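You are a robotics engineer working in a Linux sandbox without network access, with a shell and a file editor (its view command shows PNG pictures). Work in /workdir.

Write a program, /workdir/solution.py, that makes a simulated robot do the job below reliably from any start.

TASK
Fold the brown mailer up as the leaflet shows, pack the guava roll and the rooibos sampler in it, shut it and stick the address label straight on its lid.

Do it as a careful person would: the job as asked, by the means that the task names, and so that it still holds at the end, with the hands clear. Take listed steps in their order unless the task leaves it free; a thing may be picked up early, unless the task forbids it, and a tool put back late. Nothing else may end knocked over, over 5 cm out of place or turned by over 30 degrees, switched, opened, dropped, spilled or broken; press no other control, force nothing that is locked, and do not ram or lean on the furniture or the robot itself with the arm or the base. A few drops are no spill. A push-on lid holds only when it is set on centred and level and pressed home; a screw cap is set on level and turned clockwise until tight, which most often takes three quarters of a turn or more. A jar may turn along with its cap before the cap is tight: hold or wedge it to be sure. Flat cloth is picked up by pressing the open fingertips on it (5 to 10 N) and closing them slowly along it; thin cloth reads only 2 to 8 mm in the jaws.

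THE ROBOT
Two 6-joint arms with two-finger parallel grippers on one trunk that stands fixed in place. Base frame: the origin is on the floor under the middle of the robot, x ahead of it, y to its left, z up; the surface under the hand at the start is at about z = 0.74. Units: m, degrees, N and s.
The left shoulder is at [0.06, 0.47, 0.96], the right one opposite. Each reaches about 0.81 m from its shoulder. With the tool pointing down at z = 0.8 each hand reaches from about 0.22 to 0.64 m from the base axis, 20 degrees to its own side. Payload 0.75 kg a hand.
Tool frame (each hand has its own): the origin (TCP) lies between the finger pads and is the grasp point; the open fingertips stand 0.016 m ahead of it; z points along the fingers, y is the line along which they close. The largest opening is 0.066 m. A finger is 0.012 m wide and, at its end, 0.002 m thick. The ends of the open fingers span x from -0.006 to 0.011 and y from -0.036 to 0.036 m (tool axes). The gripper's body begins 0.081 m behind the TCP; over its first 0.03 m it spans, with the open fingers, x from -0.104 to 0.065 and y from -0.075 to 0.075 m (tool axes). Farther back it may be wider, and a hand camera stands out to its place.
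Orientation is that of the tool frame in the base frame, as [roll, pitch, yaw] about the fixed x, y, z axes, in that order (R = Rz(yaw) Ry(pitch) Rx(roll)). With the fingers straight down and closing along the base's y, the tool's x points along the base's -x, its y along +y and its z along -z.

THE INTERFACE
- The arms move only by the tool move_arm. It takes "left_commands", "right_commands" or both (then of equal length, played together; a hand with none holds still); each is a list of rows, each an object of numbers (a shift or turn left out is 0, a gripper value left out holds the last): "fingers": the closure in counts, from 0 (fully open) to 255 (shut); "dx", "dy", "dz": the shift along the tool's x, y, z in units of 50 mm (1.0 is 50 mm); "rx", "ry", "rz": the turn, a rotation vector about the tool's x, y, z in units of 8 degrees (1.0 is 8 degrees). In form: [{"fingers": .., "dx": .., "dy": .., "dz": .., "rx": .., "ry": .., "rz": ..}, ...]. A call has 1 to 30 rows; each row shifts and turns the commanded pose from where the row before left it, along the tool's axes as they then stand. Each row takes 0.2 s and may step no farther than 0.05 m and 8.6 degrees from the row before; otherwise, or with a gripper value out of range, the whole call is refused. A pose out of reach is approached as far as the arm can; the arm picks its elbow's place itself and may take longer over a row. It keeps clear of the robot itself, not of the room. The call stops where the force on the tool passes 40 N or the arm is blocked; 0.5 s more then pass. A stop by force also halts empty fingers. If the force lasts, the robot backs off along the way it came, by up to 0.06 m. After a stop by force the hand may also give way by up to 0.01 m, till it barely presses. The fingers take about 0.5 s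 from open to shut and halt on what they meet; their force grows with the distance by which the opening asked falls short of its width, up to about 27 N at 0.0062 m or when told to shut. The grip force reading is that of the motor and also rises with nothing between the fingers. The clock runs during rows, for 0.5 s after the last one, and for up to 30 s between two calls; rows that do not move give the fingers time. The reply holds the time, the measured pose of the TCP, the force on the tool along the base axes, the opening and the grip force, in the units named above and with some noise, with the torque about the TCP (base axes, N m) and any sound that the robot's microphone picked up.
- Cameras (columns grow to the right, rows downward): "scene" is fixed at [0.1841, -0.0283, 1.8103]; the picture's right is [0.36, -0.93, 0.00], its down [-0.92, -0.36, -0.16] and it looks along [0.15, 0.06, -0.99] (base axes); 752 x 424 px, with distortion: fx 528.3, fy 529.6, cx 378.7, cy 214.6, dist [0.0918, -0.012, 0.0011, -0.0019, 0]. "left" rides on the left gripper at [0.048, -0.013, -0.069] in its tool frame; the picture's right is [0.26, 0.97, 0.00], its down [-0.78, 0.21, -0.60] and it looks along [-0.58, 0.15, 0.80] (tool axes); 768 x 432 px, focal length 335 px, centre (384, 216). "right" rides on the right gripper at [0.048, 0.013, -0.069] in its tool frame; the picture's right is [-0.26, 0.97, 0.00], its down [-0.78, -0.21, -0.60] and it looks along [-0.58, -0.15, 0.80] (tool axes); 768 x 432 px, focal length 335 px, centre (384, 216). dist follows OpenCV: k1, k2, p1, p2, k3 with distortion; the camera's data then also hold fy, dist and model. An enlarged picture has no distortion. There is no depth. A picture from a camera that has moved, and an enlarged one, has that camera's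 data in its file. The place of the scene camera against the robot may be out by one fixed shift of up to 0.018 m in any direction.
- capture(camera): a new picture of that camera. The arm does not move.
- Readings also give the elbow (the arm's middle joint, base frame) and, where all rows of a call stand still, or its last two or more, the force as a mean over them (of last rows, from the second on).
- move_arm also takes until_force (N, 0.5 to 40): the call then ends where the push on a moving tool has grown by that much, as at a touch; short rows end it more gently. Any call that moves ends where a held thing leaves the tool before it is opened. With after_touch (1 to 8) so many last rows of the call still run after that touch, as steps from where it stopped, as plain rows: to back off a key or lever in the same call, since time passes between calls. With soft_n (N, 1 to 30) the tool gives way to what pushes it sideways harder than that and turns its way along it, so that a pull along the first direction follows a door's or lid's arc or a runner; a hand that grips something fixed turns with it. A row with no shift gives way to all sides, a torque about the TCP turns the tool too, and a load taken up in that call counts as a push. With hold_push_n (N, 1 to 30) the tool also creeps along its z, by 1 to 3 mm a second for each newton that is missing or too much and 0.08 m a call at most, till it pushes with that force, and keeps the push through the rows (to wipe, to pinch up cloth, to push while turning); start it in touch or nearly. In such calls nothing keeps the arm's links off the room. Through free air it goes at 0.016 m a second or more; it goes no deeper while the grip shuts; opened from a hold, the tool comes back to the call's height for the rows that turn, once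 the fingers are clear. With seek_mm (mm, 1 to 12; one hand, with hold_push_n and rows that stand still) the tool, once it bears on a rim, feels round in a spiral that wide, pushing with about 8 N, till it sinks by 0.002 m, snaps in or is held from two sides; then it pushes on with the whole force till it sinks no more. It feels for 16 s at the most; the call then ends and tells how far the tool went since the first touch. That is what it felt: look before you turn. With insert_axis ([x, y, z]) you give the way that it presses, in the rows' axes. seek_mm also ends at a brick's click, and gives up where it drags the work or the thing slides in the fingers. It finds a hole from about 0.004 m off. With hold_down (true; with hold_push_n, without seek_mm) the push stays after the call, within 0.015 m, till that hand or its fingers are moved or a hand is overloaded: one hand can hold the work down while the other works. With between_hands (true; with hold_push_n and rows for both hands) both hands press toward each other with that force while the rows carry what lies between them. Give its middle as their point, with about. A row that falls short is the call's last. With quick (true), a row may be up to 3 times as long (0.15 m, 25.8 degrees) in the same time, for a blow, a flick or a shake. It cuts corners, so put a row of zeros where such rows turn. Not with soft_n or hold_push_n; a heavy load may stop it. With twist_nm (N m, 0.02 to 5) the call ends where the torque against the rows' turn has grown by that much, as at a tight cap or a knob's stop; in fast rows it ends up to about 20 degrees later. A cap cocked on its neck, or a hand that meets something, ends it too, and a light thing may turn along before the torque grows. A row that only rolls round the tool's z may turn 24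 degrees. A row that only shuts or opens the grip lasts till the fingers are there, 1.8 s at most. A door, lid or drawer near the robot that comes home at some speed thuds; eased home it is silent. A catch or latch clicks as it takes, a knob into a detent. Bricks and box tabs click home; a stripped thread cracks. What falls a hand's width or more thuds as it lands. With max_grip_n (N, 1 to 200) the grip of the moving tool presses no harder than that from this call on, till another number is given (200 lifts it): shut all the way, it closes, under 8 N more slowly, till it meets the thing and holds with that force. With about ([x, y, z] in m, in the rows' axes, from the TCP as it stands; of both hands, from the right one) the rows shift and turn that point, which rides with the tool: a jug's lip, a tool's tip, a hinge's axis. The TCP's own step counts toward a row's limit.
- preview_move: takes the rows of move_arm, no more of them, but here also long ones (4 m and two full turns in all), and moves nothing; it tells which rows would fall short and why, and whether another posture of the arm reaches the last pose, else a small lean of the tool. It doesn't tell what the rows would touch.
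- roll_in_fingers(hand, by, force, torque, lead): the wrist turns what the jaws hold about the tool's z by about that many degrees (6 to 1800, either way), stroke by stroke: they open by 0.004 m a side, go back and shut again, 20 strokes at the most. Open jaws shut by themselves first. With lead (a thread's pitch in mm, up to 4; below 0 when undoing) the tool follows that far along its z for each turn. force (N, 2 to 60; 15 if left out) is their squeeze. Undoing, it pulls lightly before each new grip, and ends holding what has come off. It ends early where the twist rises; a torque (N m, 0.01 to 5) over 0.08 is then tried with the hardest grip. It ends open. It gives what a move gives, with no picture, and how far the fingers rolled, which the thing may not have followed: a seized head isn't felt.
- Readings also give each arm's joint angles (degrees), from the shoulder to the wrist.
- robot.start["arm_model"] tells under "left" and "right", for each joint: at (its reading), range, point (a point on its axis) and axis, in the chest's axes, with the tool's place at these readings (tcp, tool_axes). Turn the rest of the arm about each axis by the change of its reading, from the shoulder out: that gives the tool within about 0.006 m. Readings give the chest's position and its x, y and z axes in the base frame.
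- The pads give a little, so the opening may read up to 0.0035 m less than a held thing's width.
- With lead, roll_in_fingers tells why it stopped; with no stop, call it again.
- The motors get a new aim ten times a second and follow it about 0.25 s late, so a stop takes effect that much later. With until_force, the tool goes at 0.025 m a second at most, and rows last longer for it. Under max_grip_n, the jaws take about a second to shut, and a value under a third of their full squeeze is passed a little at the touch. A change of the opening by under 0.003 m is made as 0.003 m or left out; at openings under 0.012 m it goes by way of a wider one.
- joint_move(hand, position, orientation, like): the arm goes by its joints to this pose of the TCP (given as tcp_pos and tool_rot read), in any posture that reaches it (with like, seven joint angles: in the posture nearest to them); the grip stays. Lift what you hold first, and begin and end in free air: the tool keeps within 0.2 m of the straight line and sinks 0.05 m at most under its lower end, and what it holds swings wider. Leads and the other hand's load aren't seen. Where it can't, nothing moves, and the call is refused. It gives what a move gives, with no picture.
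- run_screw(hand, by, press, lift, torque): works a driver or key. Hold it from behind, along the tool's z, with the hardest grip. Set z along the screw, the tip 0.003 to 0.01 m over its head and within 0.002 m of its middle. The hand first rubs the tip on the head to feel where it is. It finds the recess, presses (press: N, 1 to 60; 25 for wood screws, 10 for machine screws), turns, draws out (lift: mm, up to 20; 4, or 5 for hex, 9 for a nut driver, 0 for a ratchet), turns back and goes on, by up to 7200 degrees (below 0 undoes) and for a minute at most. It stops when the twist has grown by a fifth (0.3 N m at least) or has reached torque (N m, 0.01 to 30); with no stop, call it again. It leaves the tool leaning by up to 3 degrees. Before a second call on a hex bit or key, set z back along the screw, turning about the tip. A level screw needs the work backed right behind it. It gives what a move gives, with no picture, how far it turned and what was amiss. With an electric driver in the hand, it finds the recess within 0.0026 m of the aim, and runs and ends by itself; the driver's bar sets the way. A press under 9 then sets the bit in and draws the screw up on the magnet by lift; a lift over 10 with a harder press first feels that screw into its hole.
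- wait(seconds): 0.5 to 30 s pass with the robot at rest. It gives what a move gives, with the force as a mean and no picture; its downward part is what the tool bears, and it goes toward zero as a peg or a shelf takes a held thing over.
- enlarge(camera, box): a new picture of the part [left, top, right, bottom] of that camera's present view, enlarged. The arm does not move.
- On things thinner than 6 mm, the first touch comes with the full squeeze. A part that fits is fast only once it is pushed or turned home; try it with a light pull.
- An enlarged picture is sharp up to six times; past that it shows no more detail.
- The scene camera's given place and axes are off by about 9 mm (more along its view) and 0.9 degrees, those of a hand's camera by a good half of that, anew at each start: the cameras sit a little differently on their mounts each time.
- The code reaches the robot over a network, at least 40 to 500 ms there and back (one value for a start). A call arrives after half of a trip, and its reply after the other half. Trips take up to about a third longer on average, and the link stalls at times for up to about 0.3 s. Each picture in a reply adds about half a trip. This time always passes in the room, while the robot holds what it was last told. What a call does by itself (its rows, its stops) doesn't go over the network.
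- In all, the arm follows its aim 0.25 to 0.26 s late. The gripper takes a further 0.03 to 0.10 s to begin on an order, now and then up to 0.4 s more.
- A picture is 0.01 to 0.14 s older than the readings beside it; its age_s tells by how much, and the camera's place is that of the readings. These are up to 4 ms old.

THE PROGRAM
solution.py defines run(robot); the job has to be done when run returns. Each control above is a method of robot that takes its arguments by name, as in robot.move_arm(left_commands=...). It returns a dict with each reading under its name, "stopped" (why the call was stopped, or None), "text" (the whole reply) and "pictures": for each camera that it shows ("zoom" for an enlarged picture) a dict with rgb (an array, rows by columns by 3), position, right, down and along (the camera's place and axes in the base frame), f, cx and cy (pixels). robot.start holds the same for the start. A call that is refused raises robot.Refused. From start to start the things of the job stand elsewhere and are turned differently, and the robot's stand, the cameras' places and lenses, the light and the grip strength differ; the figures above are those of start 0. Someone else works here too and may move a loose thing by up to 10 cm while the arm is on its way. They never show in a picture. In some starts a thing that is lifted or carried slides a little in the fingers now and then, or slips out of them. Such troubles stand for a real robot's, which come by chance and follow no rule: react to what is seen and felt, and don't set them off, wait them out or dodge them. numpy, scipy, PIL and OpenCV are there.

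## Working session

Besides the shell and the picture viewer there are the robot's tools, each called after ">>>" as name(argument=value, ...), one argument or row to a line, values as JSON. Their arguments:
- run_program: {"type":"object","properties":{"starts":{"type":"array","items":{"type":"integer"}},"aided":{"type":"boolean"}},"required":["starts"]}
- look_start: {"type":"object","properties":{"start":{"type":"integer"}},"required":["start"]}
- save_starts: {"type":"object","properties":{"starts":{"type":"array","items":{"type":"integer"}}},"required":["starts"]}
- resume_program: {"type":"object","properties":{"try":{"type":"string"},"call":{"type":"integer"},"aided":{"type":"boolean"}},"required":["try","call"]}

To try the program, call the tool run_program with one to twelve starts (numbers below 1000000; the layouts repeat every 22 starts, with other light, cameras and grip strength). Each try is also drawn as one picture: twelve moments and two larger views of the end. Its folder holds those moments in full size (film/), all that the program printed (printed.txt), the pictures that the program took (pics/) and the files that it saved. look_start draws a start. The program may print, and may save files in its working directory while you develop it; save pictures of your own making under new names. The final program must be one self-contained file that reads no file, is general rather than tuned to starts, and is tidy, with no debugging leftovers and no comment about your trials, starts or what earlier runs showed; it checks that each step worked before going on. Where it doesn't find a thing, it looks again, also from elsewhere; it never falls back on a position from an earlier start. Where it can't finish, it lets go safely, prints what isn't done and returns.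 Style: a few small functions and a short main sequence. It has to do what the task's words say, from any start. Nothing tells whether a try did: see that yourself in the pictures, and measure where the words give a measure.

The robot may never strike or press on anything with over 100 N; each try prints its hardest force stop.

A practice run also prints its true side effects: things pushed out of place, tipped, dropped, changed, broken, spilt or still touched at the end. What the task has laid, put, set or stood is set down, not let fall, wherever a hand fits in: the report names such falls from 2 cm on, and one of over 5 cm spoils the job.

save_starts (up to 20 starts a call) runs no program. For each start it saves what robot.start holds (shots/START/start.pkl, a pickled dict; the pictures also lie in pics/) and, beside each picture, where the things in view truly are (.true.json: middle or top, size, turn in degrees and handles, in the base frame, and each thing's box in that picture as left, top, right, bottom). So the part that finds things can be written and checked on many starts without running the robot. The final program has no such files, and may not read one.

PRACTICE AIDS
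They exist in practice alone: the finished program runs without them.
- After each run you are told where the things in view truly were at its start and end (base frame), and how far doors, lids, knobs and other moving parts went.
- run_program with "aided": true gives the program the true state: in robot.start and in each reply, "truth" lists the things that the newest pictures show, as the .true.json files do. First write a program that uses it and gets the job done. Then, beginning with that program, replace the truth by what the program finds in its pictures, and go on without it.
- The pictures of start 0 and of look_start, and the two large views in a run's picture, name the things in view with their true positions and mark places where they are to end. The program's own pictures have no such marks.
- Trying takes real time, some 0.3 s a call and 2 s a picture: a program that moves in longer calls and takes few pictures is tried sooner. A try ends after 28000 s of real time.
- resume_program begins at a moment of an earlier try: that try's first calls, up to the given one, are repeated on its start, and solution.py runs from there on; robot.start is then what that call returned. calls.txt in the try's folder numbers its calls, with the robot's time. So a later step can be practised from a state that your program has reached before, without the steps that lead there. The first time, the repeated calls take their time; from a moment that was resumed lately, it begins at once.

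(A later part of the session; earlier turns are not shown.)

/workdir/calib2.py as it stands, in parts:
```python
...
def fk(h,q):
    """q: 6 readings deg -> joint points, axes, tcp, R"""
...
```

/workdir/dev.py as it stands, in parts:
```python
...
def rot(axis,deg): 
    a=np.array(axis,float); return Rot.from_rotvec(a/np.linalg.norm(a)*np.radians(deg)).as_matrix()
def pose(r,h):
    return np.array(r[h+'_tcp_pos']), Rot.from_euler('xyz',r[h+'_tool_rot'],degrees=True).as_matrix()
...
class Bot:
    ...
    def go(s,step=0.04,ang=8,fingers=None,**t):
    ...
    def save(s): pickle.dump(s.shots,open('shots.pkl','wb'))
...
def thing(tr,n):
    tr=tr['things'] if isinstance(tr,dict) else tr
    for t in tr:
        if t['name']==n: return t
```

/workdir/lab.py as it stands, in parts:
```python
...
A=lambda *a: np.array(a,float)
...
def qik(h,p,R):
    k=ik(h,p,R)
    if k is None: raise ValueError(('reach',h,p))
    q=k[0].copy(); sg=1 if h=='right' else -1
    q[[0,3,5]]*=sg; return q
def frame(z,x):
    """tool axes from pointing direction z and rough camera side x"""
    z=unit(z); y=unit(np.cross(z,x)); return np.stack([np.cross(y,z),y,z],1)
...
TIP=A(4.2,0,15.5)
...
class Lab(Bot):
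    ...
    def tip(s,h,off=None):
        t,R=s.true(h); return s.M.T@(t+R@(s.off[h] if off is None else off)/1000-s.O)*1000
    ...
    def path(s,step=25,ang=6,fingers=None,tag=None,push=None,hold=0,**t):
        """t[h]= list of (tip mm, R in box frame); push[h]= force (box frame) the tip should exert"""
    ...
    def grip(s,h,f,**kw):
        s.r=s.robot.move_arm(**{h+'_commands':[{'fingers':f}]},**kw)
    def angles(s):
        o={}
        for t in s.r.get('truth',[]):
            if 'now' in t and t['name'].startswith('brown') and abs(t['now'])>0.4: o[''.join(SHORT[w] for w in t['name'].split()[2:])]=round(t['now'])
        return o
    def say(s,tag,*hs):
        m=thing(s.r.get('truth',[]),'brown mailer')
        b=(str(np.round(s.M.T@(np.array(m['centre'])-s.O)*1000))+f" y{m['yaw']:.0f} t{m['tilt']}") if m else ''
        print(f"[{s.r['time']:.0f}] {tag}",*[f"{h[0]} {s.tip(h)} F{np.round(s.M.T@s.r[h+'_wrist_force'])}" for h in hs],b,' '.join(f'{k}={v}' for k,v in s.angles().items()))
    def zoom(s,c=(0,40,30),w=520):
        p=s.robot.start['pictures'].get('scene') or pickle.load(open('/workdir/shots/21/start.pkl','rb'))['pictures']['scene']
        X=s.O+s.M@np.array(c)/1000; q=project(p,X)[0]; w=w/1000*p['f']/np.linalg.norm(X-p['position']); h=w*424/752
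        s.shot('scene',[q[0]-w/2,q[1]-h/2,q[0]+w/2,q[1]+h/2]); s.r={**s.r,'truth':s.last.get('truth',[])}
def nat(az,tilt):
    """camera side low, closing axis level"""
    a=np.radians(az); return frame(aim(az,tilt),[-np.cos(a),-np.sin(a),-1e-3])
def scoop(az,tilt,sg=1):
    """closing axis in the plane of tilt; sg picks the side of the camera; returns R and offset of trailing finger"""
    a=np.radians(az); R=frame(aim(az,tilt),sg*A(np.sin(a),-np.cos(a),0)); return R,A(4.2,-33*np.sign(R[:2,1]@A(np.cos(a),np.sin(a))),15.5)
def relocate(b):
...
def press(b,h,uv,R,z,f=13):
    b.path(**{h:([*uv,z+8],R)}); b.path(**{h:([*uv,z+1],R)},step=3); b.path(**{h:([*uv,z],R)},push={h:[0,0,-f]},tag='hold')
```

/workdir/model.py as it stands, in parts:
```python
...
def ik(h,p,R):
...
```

```bash
cd /workdir; cat > solution.py <<'E'
import sys; sys.path.insert(0,'/workdir')
from lab import *
def run(robot):
    b=Lab(robot,pickle.load(open('/workdir/cal21.pkl','rb')))
    RR,b.off['right']=scoop(180,12,-1)
    RL=nat(20,30)
    b.path(left=([-20,180,100],RL),right=([145,180,100],RR))
    b.zoom((90,130,10),300)
    press(b,'left',(-20,180),RL,6); relocate(b)
    b.path(right=([145,180,12],RR)); b.path(right=([145,180,-1],RR),step=4,tag="down")
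    def P(th,ov):
        t=np.radians(th); r=50-ov; return ([82.3+r*np.cos(t),180,r*np.sin(t)],RR)
    def g():
        t=thing(b.r['truth'],'brown mailer right lid wing'); c=b.M.T@(np.array(t['centre'])-b.O)*1000
        print('  ',b.tip('right'),t['now'],c,thing(b.r['truth'],'brown mailer lid')['now'],thing(b.r['truth'],'brown mailer back wall')['now'])
    b.path(right=([124,180,-1],RR),step=5); g()
    b.path(right=P(12,8),step=4); g()
    for i in range(3): b.r=robot.wait(seconds=2); g()
    for th in range(16,60,4):
        b.path(right=P(th,8)); g()
    b.save()
E
```

```text
(no output)
```

>>> run_program(
  starts=[21],
  aided=true,
)

```text
start 21: the program ran to its end; ended at 30 s after 23 calls; force stops 0; side effects: parcel lid is still touched; picture: runs/021_start21/film.png
truly, at the start (base frame, m): brown mailer middle [0.325, -0.013, 0.741], turned -91.0 degrees; guava roll middle [0.374, 0.287, 0.748], turned 177.0 degrees; brown mailer inside top [0.329, -0.013, 0.743], turned -91.0 degrees; rooibos sampler middle [0.407, 0.42, 0.749], turned 110.0 degrees; address label middle [0.282, -0.319, 0.815], turned -119.0 degrees; brown mailer right outer wall middle [0.322, -0.136, 0.741], turned to -0.0 degrees (shut 90.0, open 0.0); brown mailer back wall middle [0.411, -0.015, 0.741], turned to -0.0 degrees (shut 90.0, open 0.0); brown mailer right back ear middle [0.407, -0.13, 0.741], turned to 0.0 degrees (shut 90.0, open 0.0); brown mailer right wall top middle [0.322, -0.169, 0.741], turned to 0.0 degrees (shut 90.0, open 0.0); brown mailer front wall middle [0.239, -0.011, 0.741], turned to 0.0 degrees (shut 90.0, open 0.0); brown mailer right front ear middle [0.238, -0.126, 0.741], turned to -0.0 degrees (shut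 90.0, open 0.0); brown mailer right inner wall middle [0.321, -0.201, 0.741], turned to 0.0 degrees (shut 90.0, open 0.0); brown mailer right lid wing middle [0.494, -0.12, 0.741], turned to 0.0 degrees (shut 90.0, open 0.0); brown mailer lid middle [0.496, -0.017, 0.741], turned to -0.0 degrees (shut 90.0, open 0.0); brown mailer left outer wall middle [0.328, 0.11, 0.741], turned to -0.0 degrees (shut 90.0, open 0.0); brown mailer left back ear middle [0.412, 0.1, 0.741], turned to 0.0 degrees (shut 90.0, open 0.0)
truly, at the end (base frame, m): brown mailer middle [0.326, -0.013, 0.742], turned -91.0 degrees; guava roll middle [0.374, 0.287, 0.748], turned 177.0 degrees; brown mailer inside top [0.33, -0.013, 0.743], turned -91.0 degrees; rooibos sampler middle [0.407, 0.42, 0.749], turned 110.0 degrees; address label middle [0.282, -0.319, 0.815], turned -119.0 degrees; brown mailer lid middle [0.497, -0.015, 0.741], turned to -0.0 degrees (shut 90.0, open 0.0); brown mailer right lid wing middle [0.496, -0.118, 0.745], turned to 9.2 degrees (shut 90.0, open 0.0); brown mailer tuck flap middle [0.577, -0.016, 0.741], turned to 0.1 degrees (shut 90.0, open 0.0); brown mailer left lid wing middle [0.499, 0.089, 0.741], turned to 0.0 degrees (shut 90.0, open 0.0); brown mailer back wall middle [0.412, -0.014, 0.741], turned to -0.0 degrees (shut 90.0, open 0.0); brown mailer right back ear middle [0.41, -0.129, 0.742], turned to 0.0 degrees (shut 90.0, open 0.0); brown mailer left back ear middle [0.412, 0.101, 0.742], turned to 0.0 degrees (shut 90.0, open 0.0); brown mailer right outer wall middle [0.325, -0.136, 0.742], turned to -0.0 degrees (shut 90.0, open 0.0); brown mailer left outer wall middle [0.328, 0.11, 0.742], turned to 0.0 degrees (shut 90.0, open 0.0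); brown mailer right wall top middle [0.325, -0.169, 0.742], turned to -0.0 degrees (shut 90.0, open 0.0); brown mailer right inner wall middle [0.324, -0.201, 0.742], turned to -0.0 degrees (shut 90.0, open 0.0)
truly, parts that move: brown mailer right outer wall turns from 90 (shut) to 0 (open) degrees: -0 at the start, -0 to -0 on the way, -0 at the end; brown mailer back wall turns from 90 (shut) to 0 (open) degrees: -0 at the start, -0 to -0 on the way, -0 at the end; brown mailer right back ear turns from 90 (shut) to 0 (open) degrees: 0 at the start, 0 to 0 on the way, 0 at the end; brown mailer right wall top turns from 90 (shut) to 0 (open) degrees: 0 at the start, 0 to 0 on the way, -0 at the end; brown mailer front wall turns from 90 (shut) to 0 (open) degrees: 0 at the start, 0 to 0 on the way, 0 at the end; brown mailer right front ear turns from 90 (shut) to 0 (open) degrees: -0 at the start, -0 to -0 on the way, -0 at the end; brown mailer right inner wall turns from 90 (shut) to 0 (open) degrees: 0 at the start, 0 to 0 on the way, -0 at the end; brown mailer right lid wing turns from 90 (shut) to 0 (open) degrees: 0 at the start, 0 to 27.8 on the way, 9.2 at the end
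[7] hold l [-20.  179.4   5.6] F[ 4.  3. 14.] [-0. -0.  2.] y-91 t0 
[10] down r [144.7 180.1   0.1] F[1. 1. 8.] [-1. -0.  2.] y-91 t0 
   [130.9 180.6  -0.2] 0.1 [101.9 171.5   2. ] 0.0 -0.0
   [130.4 180.7   2.1] 2.6 [101.9 171.5   2. ] -0.0 -0.0
   [130.4 180.7   2.1] 2.6 [101.9 172.5   2. ] -0.0 -0.0
   [130.4 180.7   2.1] 2.7 [101.9 172.5   2. ] -0.0 -0.0
   [130.4 180.7   2.2] 2.7 [101.9 172.5   3. ] -0.0 -0.0
   [130.5 180.4   3.4] 4.0 [101.9 172.5   3. ] -0.0 -0.0
   [130.2 181.2   5.5] 6.6 [101.9 172.5   4. ] -0.0 -0.0
   [129.8 181.2   8. ] 9.3 [101.9 172.5   5. ] -0.0 -0.0
   [129.4 181.3   9.9] 11.6 [101.9 172.5   6. ] -0.0 -0.0
   [128.5 181.4  13.3] 15.5 [100.9 172.5   7. ] -0.0 -0.0
   [127.9 181.2  15. ] 17.7 [100.9 172.5   8. ] -0.0 -0.0
   [125.2 182.6  20.9] 25.2 [ 98.8 173.4  11. ] -0.0 -0.0
   [124.7 182.7  21.9] 26.1 [ 98.8 173.4  11. ] -0.0 -0.0
   [124.1 182.7  23.2] 27.8 [ 98.8 173.4  12. ] -0.0 -0.0
   [107.9 178.7  30.9] 9.2 [100.8 173.5   5. ] -0.0 -0.0
   [105.2 181.1  35. ] 9.2 [100.8 173.5   5. ] -0.0 -0.0
```

```bash
cd /workdir
cat > solution.py <<'E'
import sys; sys.path.insert(0,'/workdir')
from lab import *
def run(robot):
    b=Lab(robot,pickle.load(open('/workdir/cal21.pkl','rb')))
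    RR,b.off['right']=scoop(180,10,-1)
    RL=nat(20,30)
    b.path(left=([0,-10,100],RL),right=([145,180,100],RR))
    b.zoom((90,130,10),300)
    press(b,'left',(0,-10),RL,6); relocate(b)
    b.path(right=([142,180,12],RR)); b.path(right=([142,180,-0.5],RR),step=4,tag="down")
    def g():
        print('  ',b.r['time'],b.tip('right'),b.r['right_opening'],b.r['right_gripper_force'],b.angles(),b.r['stopped'])
    b.grip('right',255,max_grip_n=3); g(); print(b.r['text'])
    b.r=robot.wait(seconds=1); g()
    for w in range(5,60,6):
        b.path(right=([142,180,w],RR)); g()
    b.say('end')
    b.save()
E
```

```text
(no output)
```

>>> run_program(
  starts=[21],
  aided=true,
)

```text
start 21: the program ran to its end; ended at 27 s after 19 calls; force stops 0; side effects: parcel is still touched; picture: runs/022_start21/film.png
truly, at the start (base frame, m): brown mailer middle [0.325, -0.013, 0.741], turned -91.0 degrees; guava roll middle [0.374, 0.287, 0.748], turned 177.0 degrees; brown mailer inside top [0.329, -0.013, 0.743], turned -91.0 degrees; rooibos sampler middle [0.407, 0.42, 0.749], turned 110.0 degrees; address label middle [0.282, -0.319, 0.815], turned -119.0 degrees; brown mailer right outer wall middle [0.322, -0.136, 0.741], turned to -0.0 degrees (shut 90.0, open 0.0); brown mailer back wall middle [0.411, -0.015, 0.741], turned to -0.0 degrees (shut 90.0, open 0.0); brown mailer right back ear middle [0.407, -0.13, 0.741], turned to 0.0 degrees (shut 90.0, open 0.0); brown mailer right wall top middle [0.322, -0.169, 0.741], turned to 0.0 degrees (shut 90.0, open 0.0); brown mailer front wall middle [0.239, -0.011, 0.741], turned to 0.0 degrees (shut 90.0, open 0.0); brown mailer right front ear middle [0.238, -0.126, 0.741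], turned to -0.0 degrees (shut 90.0, open 0.0); brown mailer right inner wall middle [0.321, -0.201, 0.741], turned to 0.0 degrees (shut 90.0, open 0.0); brown mailer right lid wing middle [0.494, -0.12, 0.741], turned to 0.0 degrees (shut 90.0, open 0.0); brown mailer lid middle [0.496, -0.017, 0.741], turned to -0.0 degrees (shut 90.0, open 0.0); brown mailer left outer wall middle [0.328, 0.11, 0.741], turned to -0.0 degrees (shut 90.0, open 0.0); brown mailer left back ear middle [0.412, 0.1, 0.741], turned to 0.0 degrees (shut 90.0, open 0.0)
truly, at the end (base frame, m): brown mailer middle [0.325, -0.012, 0.741], turned -90.0 degrees; guava roll middle [0.374, 0.287, 0.748], turned 177.0 degrees; brown mailer inside top [0.329, -0.012, 0.743], turned -90.0 degrees; rooibos sampler middle [0.407, 0.42, 0.749], turned 110.0 degrees; address label middle [0.282, -0.319, 0.815], turned -119.0 degrees; brown mailer front wall middle [0.24, -0.012, 0.742], turned to 0.0 degrees (shut 90.0, open 0.0); brown mailer right lid wing middle [0.496, -0.117, 0.742], turned to 0.9 degrees (shut 90.0, open 0.0); brown mailer back wall middle [0.412, -0.013, 0.741], turned to -0.0 degrees (shut 90.0, open 0.0); brown mailer left outer wall middle [0.326, 0.111, 0.742], turned to 0.1 degrees (shut 90.0, open 0.0); brown mailer right back ear middle [0.409, -0.128, 0.742], turned to 0.0 degrees (shut 90.0, open 0.0); brown mailer right outer wall middle [0.325, -0.135, 0.742], turned to 0.0 degrees (shut 90.0, open 0.0); brown mailer left front ear middle [0.242, 0.103, 0.742], turned to 0.0 degrees (shut 90.0, open 0.0); brown mailer lid middle [0.496, -0.013, 0.742], turned to 0.0 degrees (shut 90.0, open 0.0); brown mailer right front ear middle [0.24, -0.126, 0.742], turned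 to 0.0 degrees (shut 90.0, open 0.0); brown mailer left back ear middle [0.411, 0.102, 0.742], turned to 0.0 degrees (shut 90.0, open 0.0); brown mailer left wall top middle [0.327, 0.144, 0.742], turned to -0.0 degrees (shut 90.0, open 0.0)
truly, parts that move: brown mailer right outer wall turns from 90 (shut) to 0 (open) degrees: -0 at the start, -0 to -0 on the way, 0 at the end; brown mailer back wall turns from 90 (shut) to 0 (open) degrees: -0 at the start, -0 to 0.1 on the way, -0 at the end; brown mailer right back ear turns from 90 (shut) to 0 (open) degrees: 0 at the start, 0 to 0 on the way, 0 at the end; brown mailer right wall top turns from 90 (shut) to 0 (open) degrees: 0 at the start, 0 to 0 on the way, -0 at the end; brown mailer front wall turns from 90 (shut) to 0 (open) degrees: 0 at the start, 0 to 0 on the way, 0 at the end; brown mailer right front ear turns from 90 (shut) to 0 (open) degrees: -0 at the start, -0 to -0 on the way, 0 at the end; brown mailer right inner wall turns from 90 (shut) to 0 (open) degrees: 0 at the start, 0 to 0 on the way, 0 at the end; brown mailer right lid wing turns from 90 (shut) to 0 (open) degrees: 0 at the start, 0 to 1.9 on the way, 0.9 at the end
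[7] hold l [-2.  -8.9  6.3] F[ 1. -1. 14.] [-0. -0.  1.] y-91 t0 
[10] down r [140.2 178.4  -0.2] F[0. 1. 6.] [0. 0. 1.] y-91 t0 
   16.0 [143.8 180.3  -2.7] 0.0383 1.8 {} None
time: 16.0
left_tcp_pos: [0.3223, -0.001, 0.7635]
left_tool_rot: [-176.2, 29.5, 115.5]
left_wrist_force: [-0.9, 1.0, 19.0]
left_mean force: [-1.42, 0.64, 17.93]
left_torque: [-0.04, -0.58, 0.34]
left_opening: 0.0659
left_gripper_force: 0.0
left_joint angles: [58.4, 39.3, 0.0, 97.2, 25.3, 16.0, -29.8]
left_elbow: [0.1841, 0.269, 1.155]
right_tcp_pos: [0.5075, -0.1312, 0.7605]
right_tool_rot: [169.2, -1.5, 175.6]
right_wrist_force: [2.8, -2.0, 5.9]
right_mean force: [2.25, -1.26, 5.61]
right_torque: [-0.34, 0.27, 0.08]
right_opening: 0.0383
right_gripper_force: 1.8
right_joint angles: [33.8, 52.7, 0.0, 64.7, 11.1, 57.6, 32.7]
right_elbow: [0.2878, -0.317, 1.094]
right joints allow a turn about the tool's z of: [140.0, -200.0]
chest position: [-0.0002, -0.0002, 0.9599]
chest axes: [[1.0, 0.0, 0.0004], [0.0, 1.0, 0.0], [-0.0004, 0.0, 1.0]]
   17.6 [143.8 180.3  -2.7] 0.0383 1.7 {} None
   19.1 [148.4 179.1  -1.2] 0.0267 2.1 {'RLidG': 2} None
   20.5 [143.6 175.7   6.6] 0.0159 0.0 {'RLidG': 1} None
   21.3 [143.3 175.3  10.8] 0.0 19.1 {'RLidG': 1} None
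   22.2 [142.4 175.9  17.8] 0.0 19.4 {'RLidG': 1} None
   23.0 [141.6 177.4  24.9] 0.0 19.1 {'RLidG': 1} None
   23.8 [140.9 178.6  31.2] 0.0 19.3 {'RLidG': 1} None
   24.8 [139.7 180.4  40.8] 0.0 19.6 {'RLidG': 1} None
   25.6 [139.7 180.   44. ] 0.0 18.8 {'RLidG': 1} None
   26.4 [140.4 179.   49.8] 0.0 19.2 {'RLidG': 1} None
   27.3 [140.7 178.3  56.5] 0.0 19.8 {'RLidG': 1} None
[27] end [-1. -0.  1.] y-90 t0 RLidG=1
```

```bash
cd /workdir
cat >> lab.py <<'E'
def arc(H,out,th,r,off=0):
    """point at radius r, th deg above the direction out from hinge point H; off toward the underside"""
    t=np.radians(th); out=np.array(out,float); up=A(0,0,1)
    return np.array(H,float)+(out*np.cos(t)+up*np.sin(t))*r+(out*np.sin(t)-up*np.cos(t))*off
def edge_lift(b,h,H,out,r,sg,z0,top=42,ov=(7,4)):
    az=np.degrees(np.arctan2(-out[1],-out[0])); R,b.off[h]=scoop(az,8,sg); H=A(*H,0); dz=A(0,0,z0)
    b.path(**{h:(arc(H,out,0,r+12)+dz+[0,0,12],R)}); b.path(**{h:(arc(H,out,0,r+12)+dz-[0,0,1.5],R)},step=4)
    b.path(**{h:(arc(H,out,0,r-ov[0])+dz-[0,0,1.5],R)},step=6,tag='edge')
    b.path(**{h:[(arc(H,out,t,r-np.interp(t,[0,top],ov))+dz,R) for t in np.linspace(0,top,7)[1:]]},tag='lift')
    b.path(**{h:(arc(H,out,top*.7,r+18),R)},tag='rel')
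E
cat > solution.py <<'E'
import sys; sys.path.insert(0,'/workdir')
from lab import *
def wing_pose(wall,lam,gam,s=70,d=25):
    w,l,g=np.radians([wall,lam,gam]); es=A(0,np.cos(l),np.sin(l)); n=A(0,-np.sin(l),np.cos(l)); dd=A(-np.cos(g),0,0)+n*np.sin(g)
    return A(-82.3,56.6+59*np.cos(w),1.5+59*np.sin(w))+es*s+dd*d, frame(-dd,-es)
def run(robot):
    b=Lab(robot,pickle.load(open('/workdir/cal21.pkl','rb')))
    RH=nat(130,25); b.grip('right',255)
    b.path(right=([20,-30,100],RH),left=([-145,180,100],scoop(0,8,1)[0]))
    b.zoom((-50,100,40),450)
    press(b,'right',(20,-30),RH,4); relocate(b)
    edge_lift(b,'left',(-82.3,185),A(-1,0,0),50,1,1.5)
    R,b.off['left']=scoop(0,52,1); H=A(-82.3,185,1.5); o=A(-1,0,0)
    b.path(left=[(arc(H,o,15,68),R),(arc(H,o,3,62),R)],fingers=0)
    b.path(left=(arc(H,o,1.5,42),R),step=6,tag='under')
    b.path(left=[(arc(H,o,t,r),R) for t,r in((15,40),(28,36),(36,24))],step=6,tag='up')
    b.zoom((-50,100,40),450)
    b.off['left']=TIP
    p,R=wing_pose(0,0,38); b.path(left=(p,R),fingers=255,step=11,hold=2,tag='pinch'); print(b.r['left_opening'])
    for w,l,g in((15,15,35),(35,30,30),(60,50,25),(90,70,10),(120,85,0),(140,90,0),(155,95,0),(165,100,0)):
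        b.path(left=wing_pose(w,l,g),tag=f'{w} {l} {g}',step=12); 
        if w in(90,165): b.zoom((-50,60,40),450); print(b.r['left_opening'])
    b.r=robot.wait(seconds=8); b.say('wait')
    b.path(left=[wing_pose(w,l,0) for w,l in((140,90),(115,80),(90,60))],tag='back')
    b.grip('left',150); p,R=wing_pose(90,60,0,d=80); b.path(left=(p,R),tag='out',hold=3)
    b.zoom((-50,60,40),450)
    b.save()
E
```

```text
(no output)
```

>>> run_program(
  starts=[21],
  aided=true,
)

```text
start 21: the program ran to its end; ended at 48 s after 31 calls; force stops 0; side effects: parcel is still touched; picture: runs/023_start21/film.png
truly, at the start (base frame, m): brown mailer middle [0.325, -0.013, 0.741], turned -91.0 degrees; guava roll middle [0.374, 0.287, 0.748], turned 177.0 degrees; brown mailer inside top [0.329, -0.013, 0.743], turned -91.0 degrees; rooibos sampler middle [0.407, 0.42, 0.749], turned 110.0 degrees; address label middle [0.282, -0.319, 0.815], turned -119.0 degrees; brown mailer right outer wall middle [0.322, -0.136, 0.741], turned to -0.0 degrees (shut 90.0, open 0.0); brown mailer back wall middle [0.411, -0.015, 0.741], turned to -0.0 degrees (shut 90.0, open 0.0); brown mailer right back ear middle [0.407, -0.13, 0.741], turned to 0.0 degrees (shut 90.0, open 0.0); brown mailer right wall top middle [0.322, -0.169, 0.741], turned to 0.0 degrees (shut 90.0, open 0.0); brown mailer front wall middle [0.239, -0.011, 0.741], turned to 0.0 degrees (shut 90.0, open 0.0); brown mailer right front ear middle [0.238, -0.126, 0.741], turned to -0.0 degrees (shut 90.0, open 0.0); brown mailer right inner wall middle [0.321, -0.201, 0.741], turned to 0.0 degrees (shut 90.0, open 0.0); brown mailer right lid wing middle [0.494, -0.12, 0.741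], turned to 0.0 degrees (shut 90.0, open 0.0); brown mailer lid middle [0.496, -0.017, 0.741], turned to -0.0 degrees (shut 90.0, open 0.0); brown mailer left outer wall middle [0.328, 0.11, 0.741], turned to -0.0 degrees (shut 90.0, open 0.0); brown mailer left back ear middle [0.412, 0.1, 0.741], turned to 0.0 degrees (shut 90.0, open 0.0)
truly, at the end (base frame, m): brown mailer middle [0.326, -0.016, 0.741], turned -92.0 degrees; guava roll middle [0.374, 0.287, 0.748], turned 177.0 degrees; brown mailer inside top [0.33, -0.016, 0.743], turned -92.0 degrees; rooibos sampler middle [0.407, 0.42, 0.749], turned 110.0 degrees; address label middle [0.282, -0.319, 0.815], turned -119.0 degrees; brown mailer front wall middle [0.24, -0.012, 0.742], turned to 0.0 degrees (shut 90.0, open 0.0); brown mailer right outer wall middle [0.321, -0.138, 0.742], turned to 0.0 degrees (shut 90.0, open 0.0); brown mailer right front ear middle [0.237, -0.127, 0.742], turned to 0.0 degrees (shut 90.0, open 0.0); brown mailer back wall middle [0.412, -0.019, 0.742], turned to 0.0 degrees (shut 90.0, open 0.0); brown mailer left back ear middle [0.415, 0.096, 0.742], turned to 0.0 degrees (shut 90.0, open 0.0); brown mailer right wall top middle [0.32, -0.171, 0.742], turned to -0.0 degrees (shut 90.0, open 0.0); brown mailer left front ear middle [0.245, 0.102, 0.742], turned to 0.0 degrees (shut 90.0, open 0.0); brown mailer left outer wall middle [0.33, 0.107, 0.742], turned to 0.0 degrees (shut 90.0, open 0.0); brown mailer right back ear middle [0.406, -0.134, 0.742], turned to 0.0 degrees (shut 90.0, open 0.0); brown mailer left inner wall middle [0.333, 0.172, 0.742], turned to -0.0 degrees (shut 90.0, open 0.0); brown mailer left wall top middle [0.332, 0.14, 0.742], turned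 to -0.0 degrees (shut 90.0, open 0.0)
truly, parts that move: brown mailer right outer wall turns from 90 (shut) to 0 (open) degrees: -0 at the start, -0 to -0 on the way, 0 at the end; brown mailer back wall turns from 90 (shut) to 0 (open) degrees: -0 at the start, -0 to -0 on the way, 0 at the end; brown mailer right back ear turns from 90 (shut) to 0 (open) degrees: 0 at the start, 0 to 0 on the way, 0 at the end; brown mailer right wall top turns from 90 (shut) to 0 (open) degrees: 0 at the start, 0 to 0 on the way, -0 at the end; brown mailer front wall turns from 90 (shut) to 0 (open) degrees: 0 at the start, 0 to 0 on the way, 0 at the end; brown mailer right front ear turns from 90 (shut) to 0 (open) degrees: -0 at the start, -0 to -0 on the way, 0 at the end; brown mailer right inner wall turns from 90 (shut) to 0 (open) degrees: 0 at the start, 0 to 0 on the way, -0 at the end; brown mailer right lid wing turns from 90 (shut) to 0 (open) degrees: 0 at the start, 0 to 0 on the way, 0 at the end
[8] hold r [ 20.6 -29.5   4.8] F[-0. -2. 12.] [ 1. -0.  1.] y-91 t0 
[12] edge l [-131.2  187.8    0.9] F[-18. -22.   5.] [0. 0. 1.] y-91 t0 
[14] lift l [-119.   184.3   27.1] F[-12. -14.   0.] [0. 0. 1.] y-92 t0 LLidG=1
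[15] rel l [-144.2  184.6   27. ] F[16. 23. -4.] [0. 0. 1.] y-92 t0 LLidG=1
[20] under l [-128.   189.5    2. ] F[-10. -14.   6.] [1. 0. 1.] y-92 t0 
[22] up l [-101.7  184.7   14.3] F[ -8. -14.   5.] [2. 1. 1.] y-92 t0 
[23] pinch l [-100.4  185.3   15.6] F[1. 2. 3.] [2. 1. 1.] y-92 t0 
0.0
[25] 15 15 35 l [-102.4  178.    43.1] F[ 4. 15. -9.] [2. 1. 1.] y-92 t0 
[26] 35 30 30 l [-103.9  159.1   78.5] F[ 6. 12. -9.] [2. 1. 1.] y-92 t0 
[28] 60 50 25 l [-106.5  123.5  112.1] F[ 5. 11. -8.] [2. 1. 1.] y-92 t0 
[29] 90 70 10 l [-107.    76.7  128. ] F[2. 4. 3.] [2. 1. 1.] y-92 t0 
0.0
[31] 120 85 0 l [-106.9   35.7  123.5] F[2. 4. 4.] [2. 1. 1.] y-92 t0 
[32] 140 90 0 l [-106.4   12.9  111. ] F[2. 3. 4.] [2. 1. 1.] y-92 t0 
[33] 155 95 0 l [-105.8   -2.4   97.8] F[2. 5. 4.] [2. 1. 1.] y-92 t0 
[34] 165 100 0 l [-105.2   -4.1   95.2] F[1. 4. 3.] [2. 1. 1.] y-92 t0 
0.0
[43] wait [2. 1. 1.] y-92 t0 
[45] back l [-106.   100.4  124.1] F[ -4. -11.   6.] [2. 1. 1.] y-92 t0 
[48] out l [-160.3  101.6  120. ] F[  3.  11. -10.] [2. 1. 1.] y-92 t0
```

```bash
cd /workdir
python3 - <<'E'
s=open('solution.py').read()
s=s.replace("b.path(right=([20,-30,100],RH),left","R1=nat(150,30); b.path(right=([20,185,100],R1),left")
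s=s.replace("press(b,'right',(20,-30),RH,4)","press(b,'right',(20,185),R1,4.5)")
s=s.replace("    for w,l,g in((15","    b.path(right=[([20,185,30],R1),([20,-30,30],RH)]); press(b,'right',(20,-30),RH,4); relocate(b)\n    for w,l,g in((15")
open('solution.py','w').write(s)
E
```

```text
(no output)
```

>>> run_program(
  starts=[21],
  aided=true,
)

```text
start 21: the program ran to its end; ended at 54 s after 35 calls; force stops 0; side effects: parcel is still touched; picture: runs/024_start21/film.png
truly, at the start (base frame, m): brown mailer middle [0.325, -0.013, 0.741], turned -91.0 degrees; guava roll middle [0.374, 0.287, 0.748], turned 177.0 degrees; brown mailer inside top [0.329, -0.013, 0.743], turned -91.0 degrees; rooibos sampler middle [0.407, 0.42, 0.749], turned 110.0 degrees; address label middle [0.282, -0.319, 0.815], turned -119.0 degrees; brown mailer right outer wall middle [0.322, -0.136, 0.741], turned to -0.0 degrees (shut 90.0, open 0.0); brown mailer back wall middle [0.411, -0.015, 0.741], turned to -0.0 degrees (shut 90.0, open 0.0); brown mailer right back ear middle [0.407, -0.13, 0.741], turned to 0.0 degrees (shut 90.0, open 0.0); brown mailer right wall top middle [0.322, -0.169, 0.741], turned to 0.0 degrees (shut 90.0, open 0.0); brown mailer front wall middle [0.239, -0.011, 0.741], turned to 0.0 degrees (shut 90.0, open 0.0); brown mailer right front ear middle [0.238, -0.126, 0.741], turned to -0.0 degrees (shut 90.0, open 0.0); brown mailer right inner wall middle [0.321, -0.201, 0.741], turned to 0.0 degrees (shut 90.0, open 0.0); brown mailer right lid wing middle [0.494, -0.12, 0.741], turned to 0.0 degrees (shut 90.0, open 0.0); brown mailer lid middle [0.496, -0.017, 0.741], turned to -0.0 degrees (shut 90.0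, open 0.0); brown mailer left outer wall middle [0.328, 0.11, 0.741], turned to -0.0 degrees (shut 90.0, open 0.0); brown mailer left back ear middle [0.412, 0.1, 0.741], turned to 0.0 degrees (shut 90.0, open 0.0)
truly, at the end (base frame, m): brown mailer middle [0.328, -0.013, 0.741], turned -94.0 degrees; guava roll middle [0.374, 0.287, 0.748], turned 177.0 degrees; rooibos sampler middle [0.407, 0.42, 0.749], turned 110.0 degrees; address label middle [0.282, -0.319, 0.815], turned -119.0 degrees; brown mailer front wall middle [0.242, -0.007, 0.742], turned to 0.0 degrees (shut 90.0, open 0.0); brown mailer right front ear middle [0.235, -0.121, 0.742], turned to 0.0 degrees (shut 90.0, open 0.0); brown mailer right outer wall middle [0.319, -0.136, 0.742], turned to 0.0 degrees (shut 90.0, open 0.0); brown mailer back wall middle [0.413, -0.019, 0.741], turned to -0.0 degrees (shut 90.0, open 0.0); brown mailer right wall top middle [0.316, -0.168, 0.742], turned to -0.0 degrees (shut 90.0, open 0.0); brown mailer left back ear middle [0.42, 0.096, 0.742], turned to 0.1 degrees (shut 90.0, open 0.0); brown mailer left front ear middle [0.251, 0.108, 0.742], turned to 0.0 degrees (shut 90.0, open 0.0); brown mailer right back ear middle [0.404, -0.133, 0.742], turned to 0.1 degrees (shut 90.0, open 0.0); brown mailer left outer wall middle [0.336, 0.11, 0.742], turned to 0.0 degrees (shut 90.0, open 0.0); brown mailer left inner wall middle [0.341, 0.175, 0.742], turned to -0.0 degrees (shut 90.0, open 0.0); brown mailer left wall top middle [0.339, 0.143, 0.742], turned to -0.0 degrees (shut 90.0, open 0.0); brown mailer left lid wing middle [0.506, 0.078, 0.744], turned to 5.9 degrees (shut 90.0, open 0.0)
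truly, parts that move: brown mailer right outer wall turns from 90 (shut) to 0 (open) degrees: -0 at the start, -0 to -0 on the way, 0 at the end; brown mailer back wall turns from 90 (shut) to 0 (open) degrees: -0 at the start, -0 to -0 on the way, -0 at the end; brown mailer right back ear turns from 90 (shut) to 0 (open) degrees: 0 at the start, 0 to 0.1 on the way, 0.1 at the end; brown mailer right wall top turns from 90 (shut) to 0 (open) degrees: 0 at the start, 0 to 0 on the way, -0 at the end; brown mailer front wall turns from 90 (shut) to 0 (open) degrees: 0 at the start, 0 to 0 on the way, 0 at the end; brown mailer right front ear turns from 90 (shut) to 0 (open) degrees: -0 at the start, -0 to -0 on the way, 0 at the end; brown mailer right inner wall turns from 90 (shut) to 0 (open) degrees: 0 at the start, 0 to 0 on the way, -0 at the end; brown mailer right lid wing turns from 90 (shut) to 0 (open) degrees: 0 at the start, 0 to 0.1 on the way, 0.1 at the end
[8] hold r [ 19.  184.7   4.4] F[-0. -1. 14.] [ 0. -1.  2.] y-91 t0 
[12] edge l [-131.5  187.5    0.7] F[-18. -22.   6.] [1. 0. 2.] y-91 t0 
[14] lift l [-118.8  184.5   27.5] F[-14. -20.   1.] [1. 0. 2.] y-91 t0 LLidG=1
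[15] rel l [-143.7  184.5   26.6] F[16. 22. -5.] [1. 0. 2.] y-91 t0 LLidG=1
[19] under l [-130.8  191.     1.9] F[-12. -15.   8.] [1. 0. 2.] y-91 t0 LLidG=1
[21] up l [-125.6  197.8    8.6] F[-22. -17.   6.] [-0.  2.  2.] y-93 t0 LLidG=6
[22] pinch l [-101.3  187.1   16.5] F[1. 4. 3.] [1. 4. 2.] y-94 t0 LLidG=6
0.0
[29] hold r [ 21.4 -30.2   5.1] F[ 7. -4. 16.] [-0.  4.  1.] y-94 t0 LLidG=6
[30] 15 15 35 l [-102.   178.    42.9] F[ 5. 15. -8.] [0. 0. 1.] y-94 t0 LLidG=6
[31] 35 30 30 l [-103.4  160.2   77.3] F[ 4. 13. -9.] [0. 0. 1.] y-94 t0 LLidG=6
[33] 60 50 25 l [-104.6  121.9  111. ] F[ 5. 11. -9.] [0. 0. 1.] y-94 t0 LLidG=6
[35] 90 70 10 l [-105.7   77.8  127.3] F[2. 4. 4.] [0. 0. 1.] y-94 t0 LLidG=6
0.0
[36] 120 85 0 l [-106.2   37.1  122.8] F[0. 5. 3.] [0. 0. 1.] y-94 t0 
[38] 140 90 0 l [-105.8   13.   109.9] F[1. 5. 4.] [0. 0. 1.] y-94 t0 
[39] 155 95 0 l [-106.7   -1.4   95.7] F[2. 4. 4.] [0. 0. 1.] y-94 t0 
[40] 165 100 0 l [-105.6   -6.4   90.1] F[1. 4. 4.] [0. 0. 1.] y-94 t0 
0.0
[48] wait [0. 0. 1.] y-94 t0 
[51] back l [-107.3   96.1  122.4] F[ -3. -12.   6.] [0. 0. 1.] y-94 t0 LLidG=6
[54] out l [-161.5   95.5  122.1] F[ 3. 11. -9.] [0. 0. 1.] y-94 t0
```

```bash
cd /workdir; cat > solution.py <<'E'
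import sys; sys.path.insert(0,'/workdir')
from lab import *
def run(robot):
    b=Bot(robot); rng=np.random.default_rng(1); D=[]
    def goq(Q,**k):
        b.go(**{h:fk(h,Q[h])[2:] for h in Q},**k)
    for i in range(16):
        Q={}
        for h,sg in(('left',1),('right',-1)):
            while True:
                p=A(rng.uniform(.25,.52),sg*rng.uniform(.14,.26),rng.uniform(.90,.93)); R=nat(-sg*rng.uniform(30,90),rng.uniform(0,40))@rot([0,0,1],rng.uniform(-60,60))
                if i%2: p[0]=.33+sg*(.12 if i%4==1 else -.06); p[1]=sg*.11
                k=ik(h,p,R)
                if k and k[1]<.585 and abs(k[0][3])<70 and k[0][4]>20: break
            Q[h]=qik(h,p,R)
        s=rng.choice([-1,1],6); s[1]=-1; s[2]=1
        goq({h:Q[h]-3*s for h in Q})
        for off,d,ang in((-0.7,1,8),(0,1,8),(0.7,1,8),(3,1,8),(0.7,-1,8),(0,-1,8),(-0.7,-1,8)):
            goq({h:Q[h]+off*s for h in Q},step=.01)
            for h in Q: D.append(dict(h=h,q=Q[h]+off*s,d=d*s,read=qik(h,*pose(b.r,h)),j=np.array(b.r[h+'_joint angles'])[[0,1,3,4,5,6]],F=b.r[h+'_wrist_force'],T=b.r[h+'_torque'],off=off))
    pickle.dump(D,open('fr.pkl','wb'))
E
```

```text
(no output)
```

>>> run_program(
  starts=[21,3],
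  aided=true,
)

```text
start 21: the program ran to its end; ended at 159 s after 128 calls; force stops 0; side effects: none; picture: runs/025_start21/film.png
truly, at the start (base frame, m): brown mailer middle [0.325, -0.013, 0.741], turned -91.0 degrees; guava roll middle [0.374, 0.287, 0.748], turned 177.0 degrees; brown mailer inside top [0.329, -0.013, 0.743], turned -91.0 degrees; rooibos sampler middle [0.407, 0.42, 0.749], turned 110.0 degrees; address label middle [0.282, -0.319, 0.815], turned -119.0 degrees; brown mailer right outer wall middle [0.322, -0.136, 0.741], turned to -0.0 degrees (shut 90.0, open 0.0); brown mailer back wall middle [0.411, -0.015, 0.741], turned to -0.0 degrees (shut 90.0, open 0.0); brown mailer right back ear middle [0.407, -0.13, 0.741], turned to 0.0 degrees (shut 90.0, open 0.0); brown mailer right wall top middle [0.322, -0.169, 0.741], turned to 0.0 degrees (shut 90.0, open 0.0); brown mailer front wall middle [0.239, -0.011, 0.741], turned to 0.0 degrees (shut 90.0, open 0.0); brown mailer right front ear middle [0.238, -0.126, 0.741], turned to -0.0 degrees (shut 90.0, open 0.0); brown mailer right inner wall middle [0.321, -0.201, 0.741], turned to 0.0 degrees (shut 90.0, open 0.0); brown mailer right lid wing middle [0.494, -0.12, 0.741], turned to 0.0 degrees (shut 90.0, open 0.0); brown mailer lid middle [0.496, -0.017, 0.741], turned to -0.0 degrees (shut 90.0, open 0.0); brown mailer left outer wall middle [0.328, 0.11, 0.741], turned to -0.0 degrees (shut 90.0, open 0.0); brown mailer left back ear middle [0.412, 0.1, 0.741], turned to 0.0 degrees (shut 90.0, open 0.0)
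truly, at the end (base frame, m): brown mailer middle [0.325, -0.013, 0.741], turned -91.0 degrees; guava roll middle [0.374, 0.287, 0.748], turned 177.0 degrees; brown mailer inside top [0.329, -0.013, 0.743], turned -91.0 degrees; rooibos sampler middle [0.407, 0.42, 0.749], turned 110.0 degrees; address label middle [0.282, -0.319, 0.815], turned -119.0 degrees; brown mailer left front ear middle [0.243, 0.104, 0.741], turned to -0.0 degrees (shut 90.0, open 0.0); brown mailer left outer wall middle [0.328, 0.11, 0.741], turned to -0.0 degrees (shut 90.0, open 0.0); brown mailer left wall top middle [0.329, 0.143, 0.741], turned to 0.0 degrees (shut 90.0, open 0.0); brown mailer left inner wall middle [0.329, 0.175, 0.741], turned to 0.0 degrees (shut 90.0, open 0.0); brown mailer right back ear middle [0.407, -0.13, 0.741], turned to 0.0 degrees (shut 90.0, open 0.0); brown mailer right outer wall middle [0.322, -0.136, 0.741], turned to -0.0 degrees (shut 90.0, open 0.0); brown mailer front wall middle [0.239, -0.011, 0.741], turned to 0.0 degrees (shut 90.0, open 0.0); brown mailer right wall top middle [0.322, -0.169, 0.741], turned to 0.0 degrees (shut 90.0, open 0.0); brown mailer back wall middle [0.411, -0.015, 0.741], turned to -0.0 degrees (shut 90.0, open 0.0); brown mailer right lid wing middle [0.494, -0.12, 0.741], turned to 0.0 degrees (shut 90.0, open 0.0); brown mailer left back ear middle [0.412, 0.1, 0.741], turned to 0.0 degrees (shut 90.0, open 0.0)
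truly, parts that move: brown mailer right outer wall turns from 90 (shut) to 0 (open) degrees: -0 at the start, -0 to -0 on the way, -0 at the end; brown mailer back wall turns from 90 (shut) to 0 (open) degrees: -0 at the start, -0 to -0 on the way, -0 at the end; brown mailer right back ear turns from 90 (shut) to 0 (open) degrees: 0 at the start, 0 to 0 on the way, 0 at the end; brown mailer right wall top turns from 90 (shut) to 0 (open) degrees: 0 at the start, 0 to 0 on the way, 0 at the end; brown mailer front wall turns from 90 (shut) to 0 (open) degrees: 0 at the start, 0 to 0 on the way, 0 at the end; brown mailer right front ear turns from 90 (shut) to 0 (open) degrees: -0 at the start, -0 to -0 on the way, -0 at the end; brown mailer right inner wall turns from 90 (shut) to 0 (open) degrees: 0 at the start, 0 to 0 on the way, 0 at the end; brown mailer right lid wing turns from 90 (shut) to 0 (open) degrees: 0 at the start, 0 to 0 on the way, 0 at the end

start 3: the program ran to its end; ended at 153 s after 128 calls; force stops 0; side effects: none; picture: runs/025_start3/film.png
truly, at the start (base frame, m): brown mailer middle [0.323, 0.003, 0.741], turned -118.0 degrees; guava roll middle [0.346, 0.362, 0.748], turned 141.0 degrees; brown mailer inside top [0.326, 0.001, 0.743], turned -118.0 degrees; rooibos sampler middle [0.474, 0.282, 0.749], turned 98.0 degrees; address label middle [0.339, -0.384, 0.815], turned -103.0 degrees; brown mailer right outer wall middle [0.265, -0.105, 0.741], turned to -0.0 degrees (shut 90.0, open 0.0); brown mailer right wall top middle [0.249, -0.134, 0.741], turned to 0.0 degrees (shut 90.0, open 0.0); brown mailer left inner wall middle [0.412, 0.169, 0.741], turned to 0.0 degrees (shut 90.0, open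 0.0); brown mailer right inner wall middle [0.234, -0.163, 0.741], turned to 0.0 degrees (shut 90.0, open 0.0); brown mailer left wall top middle [0.397, 0.14, 0.741], turned to 0.0 degrees (shut 90.0, open 0.0); brown mailer right back ear middle [0.343, -0.138, 0.741], turned to 0.0 degrees (shut 90.0, open 0.0); brown mailer left front ear middle [0.303, 0.144, 0.741], turned to -0.0 degrees (shut 90.0, open 0.0); brown mailer right front ear middle [0.194, -0.058, 0.741], turned to -0.0 degrees (shut 90.0, open 0.0); brown mailer left outer wall middle [0.381, 0.111, 0.741], turned to -0.0 degrees (shut 90.0, open 0.0); brown mailer back wall middle [0.399, -0.038, 0.741], turned to -0.0 degrees (shut 90.0, open 0.0); brown mailer front wall middle [0.247, 0.043, 0.741], turned to 0.0 degrees (shut 90.0, open 0.0)
truly, at the end (base frame, m): brown mailer middle [0.323, 0.003, 0.741], turned -118.0 degrees; guava roll middle [0.346, 0.362, 0.748], turned 141.0 degrees; brown mailer inside top [0.326, 0.001, 0.743], turned -118.0 degrees; rooibos sampler middle [0.474, 0.282, 0.749], turned 98.0 degrees; address label middle [0.339, -0.384, 0.815], turned -103.0 degrees; brown mailer left front ear middle [0.303, 0.144, 0.741], turned to -0.0 degrees (shut 90.0, open 0.0); brown mailer front wall middle [0.247, 0.043, 0.741], turned to 0.0 degrees (shut 90.0, open 0.0); brown mailer left outer wall middle [0.381, 0.111, 0.741], turned to -0.0 degrees (shut 90.0, open 0.0); brown mailer right back ear middle [0.343, -0.138, 0.741], turned to 0.0 degrees (shut 90.0, open 0.0); brown mailer right lid wing middle [0.425, -0.17, 0.741], turned to 0.0 degrees (shut 90.0, open 0.0); brown mailer left wall top middle [0.397, 0.14, 0.741], turned to 0.0 degrees (shut 90.0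, open 0.0); brown mailer back wall middle [0.399, -0.038, 0.741], turned to -0.0 degrees (shut 90.0, open 0.0); brown mailer lid middle [0.473, -0.078, 0.741], turned to -0.0 degrees (shut 90.0, open 0.0); brown mailer left inner wall middle [0.412, 0.169, 0.741], turned to 0.0 degrees (shut 90.0, open 0.0); brown mailer right outer wall middle [0.265, -0.105, 0.741], turned to -0.0 degrees (shut 90.0, open 0.0); brown mailer tuck flap middle [0.544, -0.116, 0.741], turned to -0.0 degrees (shut 90.0, open 0.0)
truly, parts that move: brown mailer right outer wall turns from 90 (shut) to 0 (open) degrees: -0 at the start, -0 to -0 on the way, -0 at the end; brown mailer right wall top turns from 90 (shut) to 0 (open) degrees: 0 at the start, 0 to 0 on the way, 0 at the end; brown mailer left inner wall turns from 90 (shut) to 0 (open) degrees: 0 at the start, 0 to 0 on the way, 0 at the end; brown mailer right inner wall turns from 90 (shut) to 0 (open) degrees: 0 at the start, 0 to 0 on the way, 0 at the end; brown mailer left wall top turns from 90 (shut) to 0 (open) degrees: 0 at the start, 0 to 0 on the way, 0 at the end; brown mailer right back ear turns from 90 (shut) to 0 (open) degrees: 0 at the start, 0 to 0 on the way, 0 at the end; brown mailer left front ear turns from 90 (shut) to 0 (open) degrees: -0 at the start, -0 to -0 on the way, -0 at the end; brown mailer right front ear turns from 90 (shut) to 0 (open) degrees: -0 at the start, -0 to -0 on the way, -0 at the end
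```

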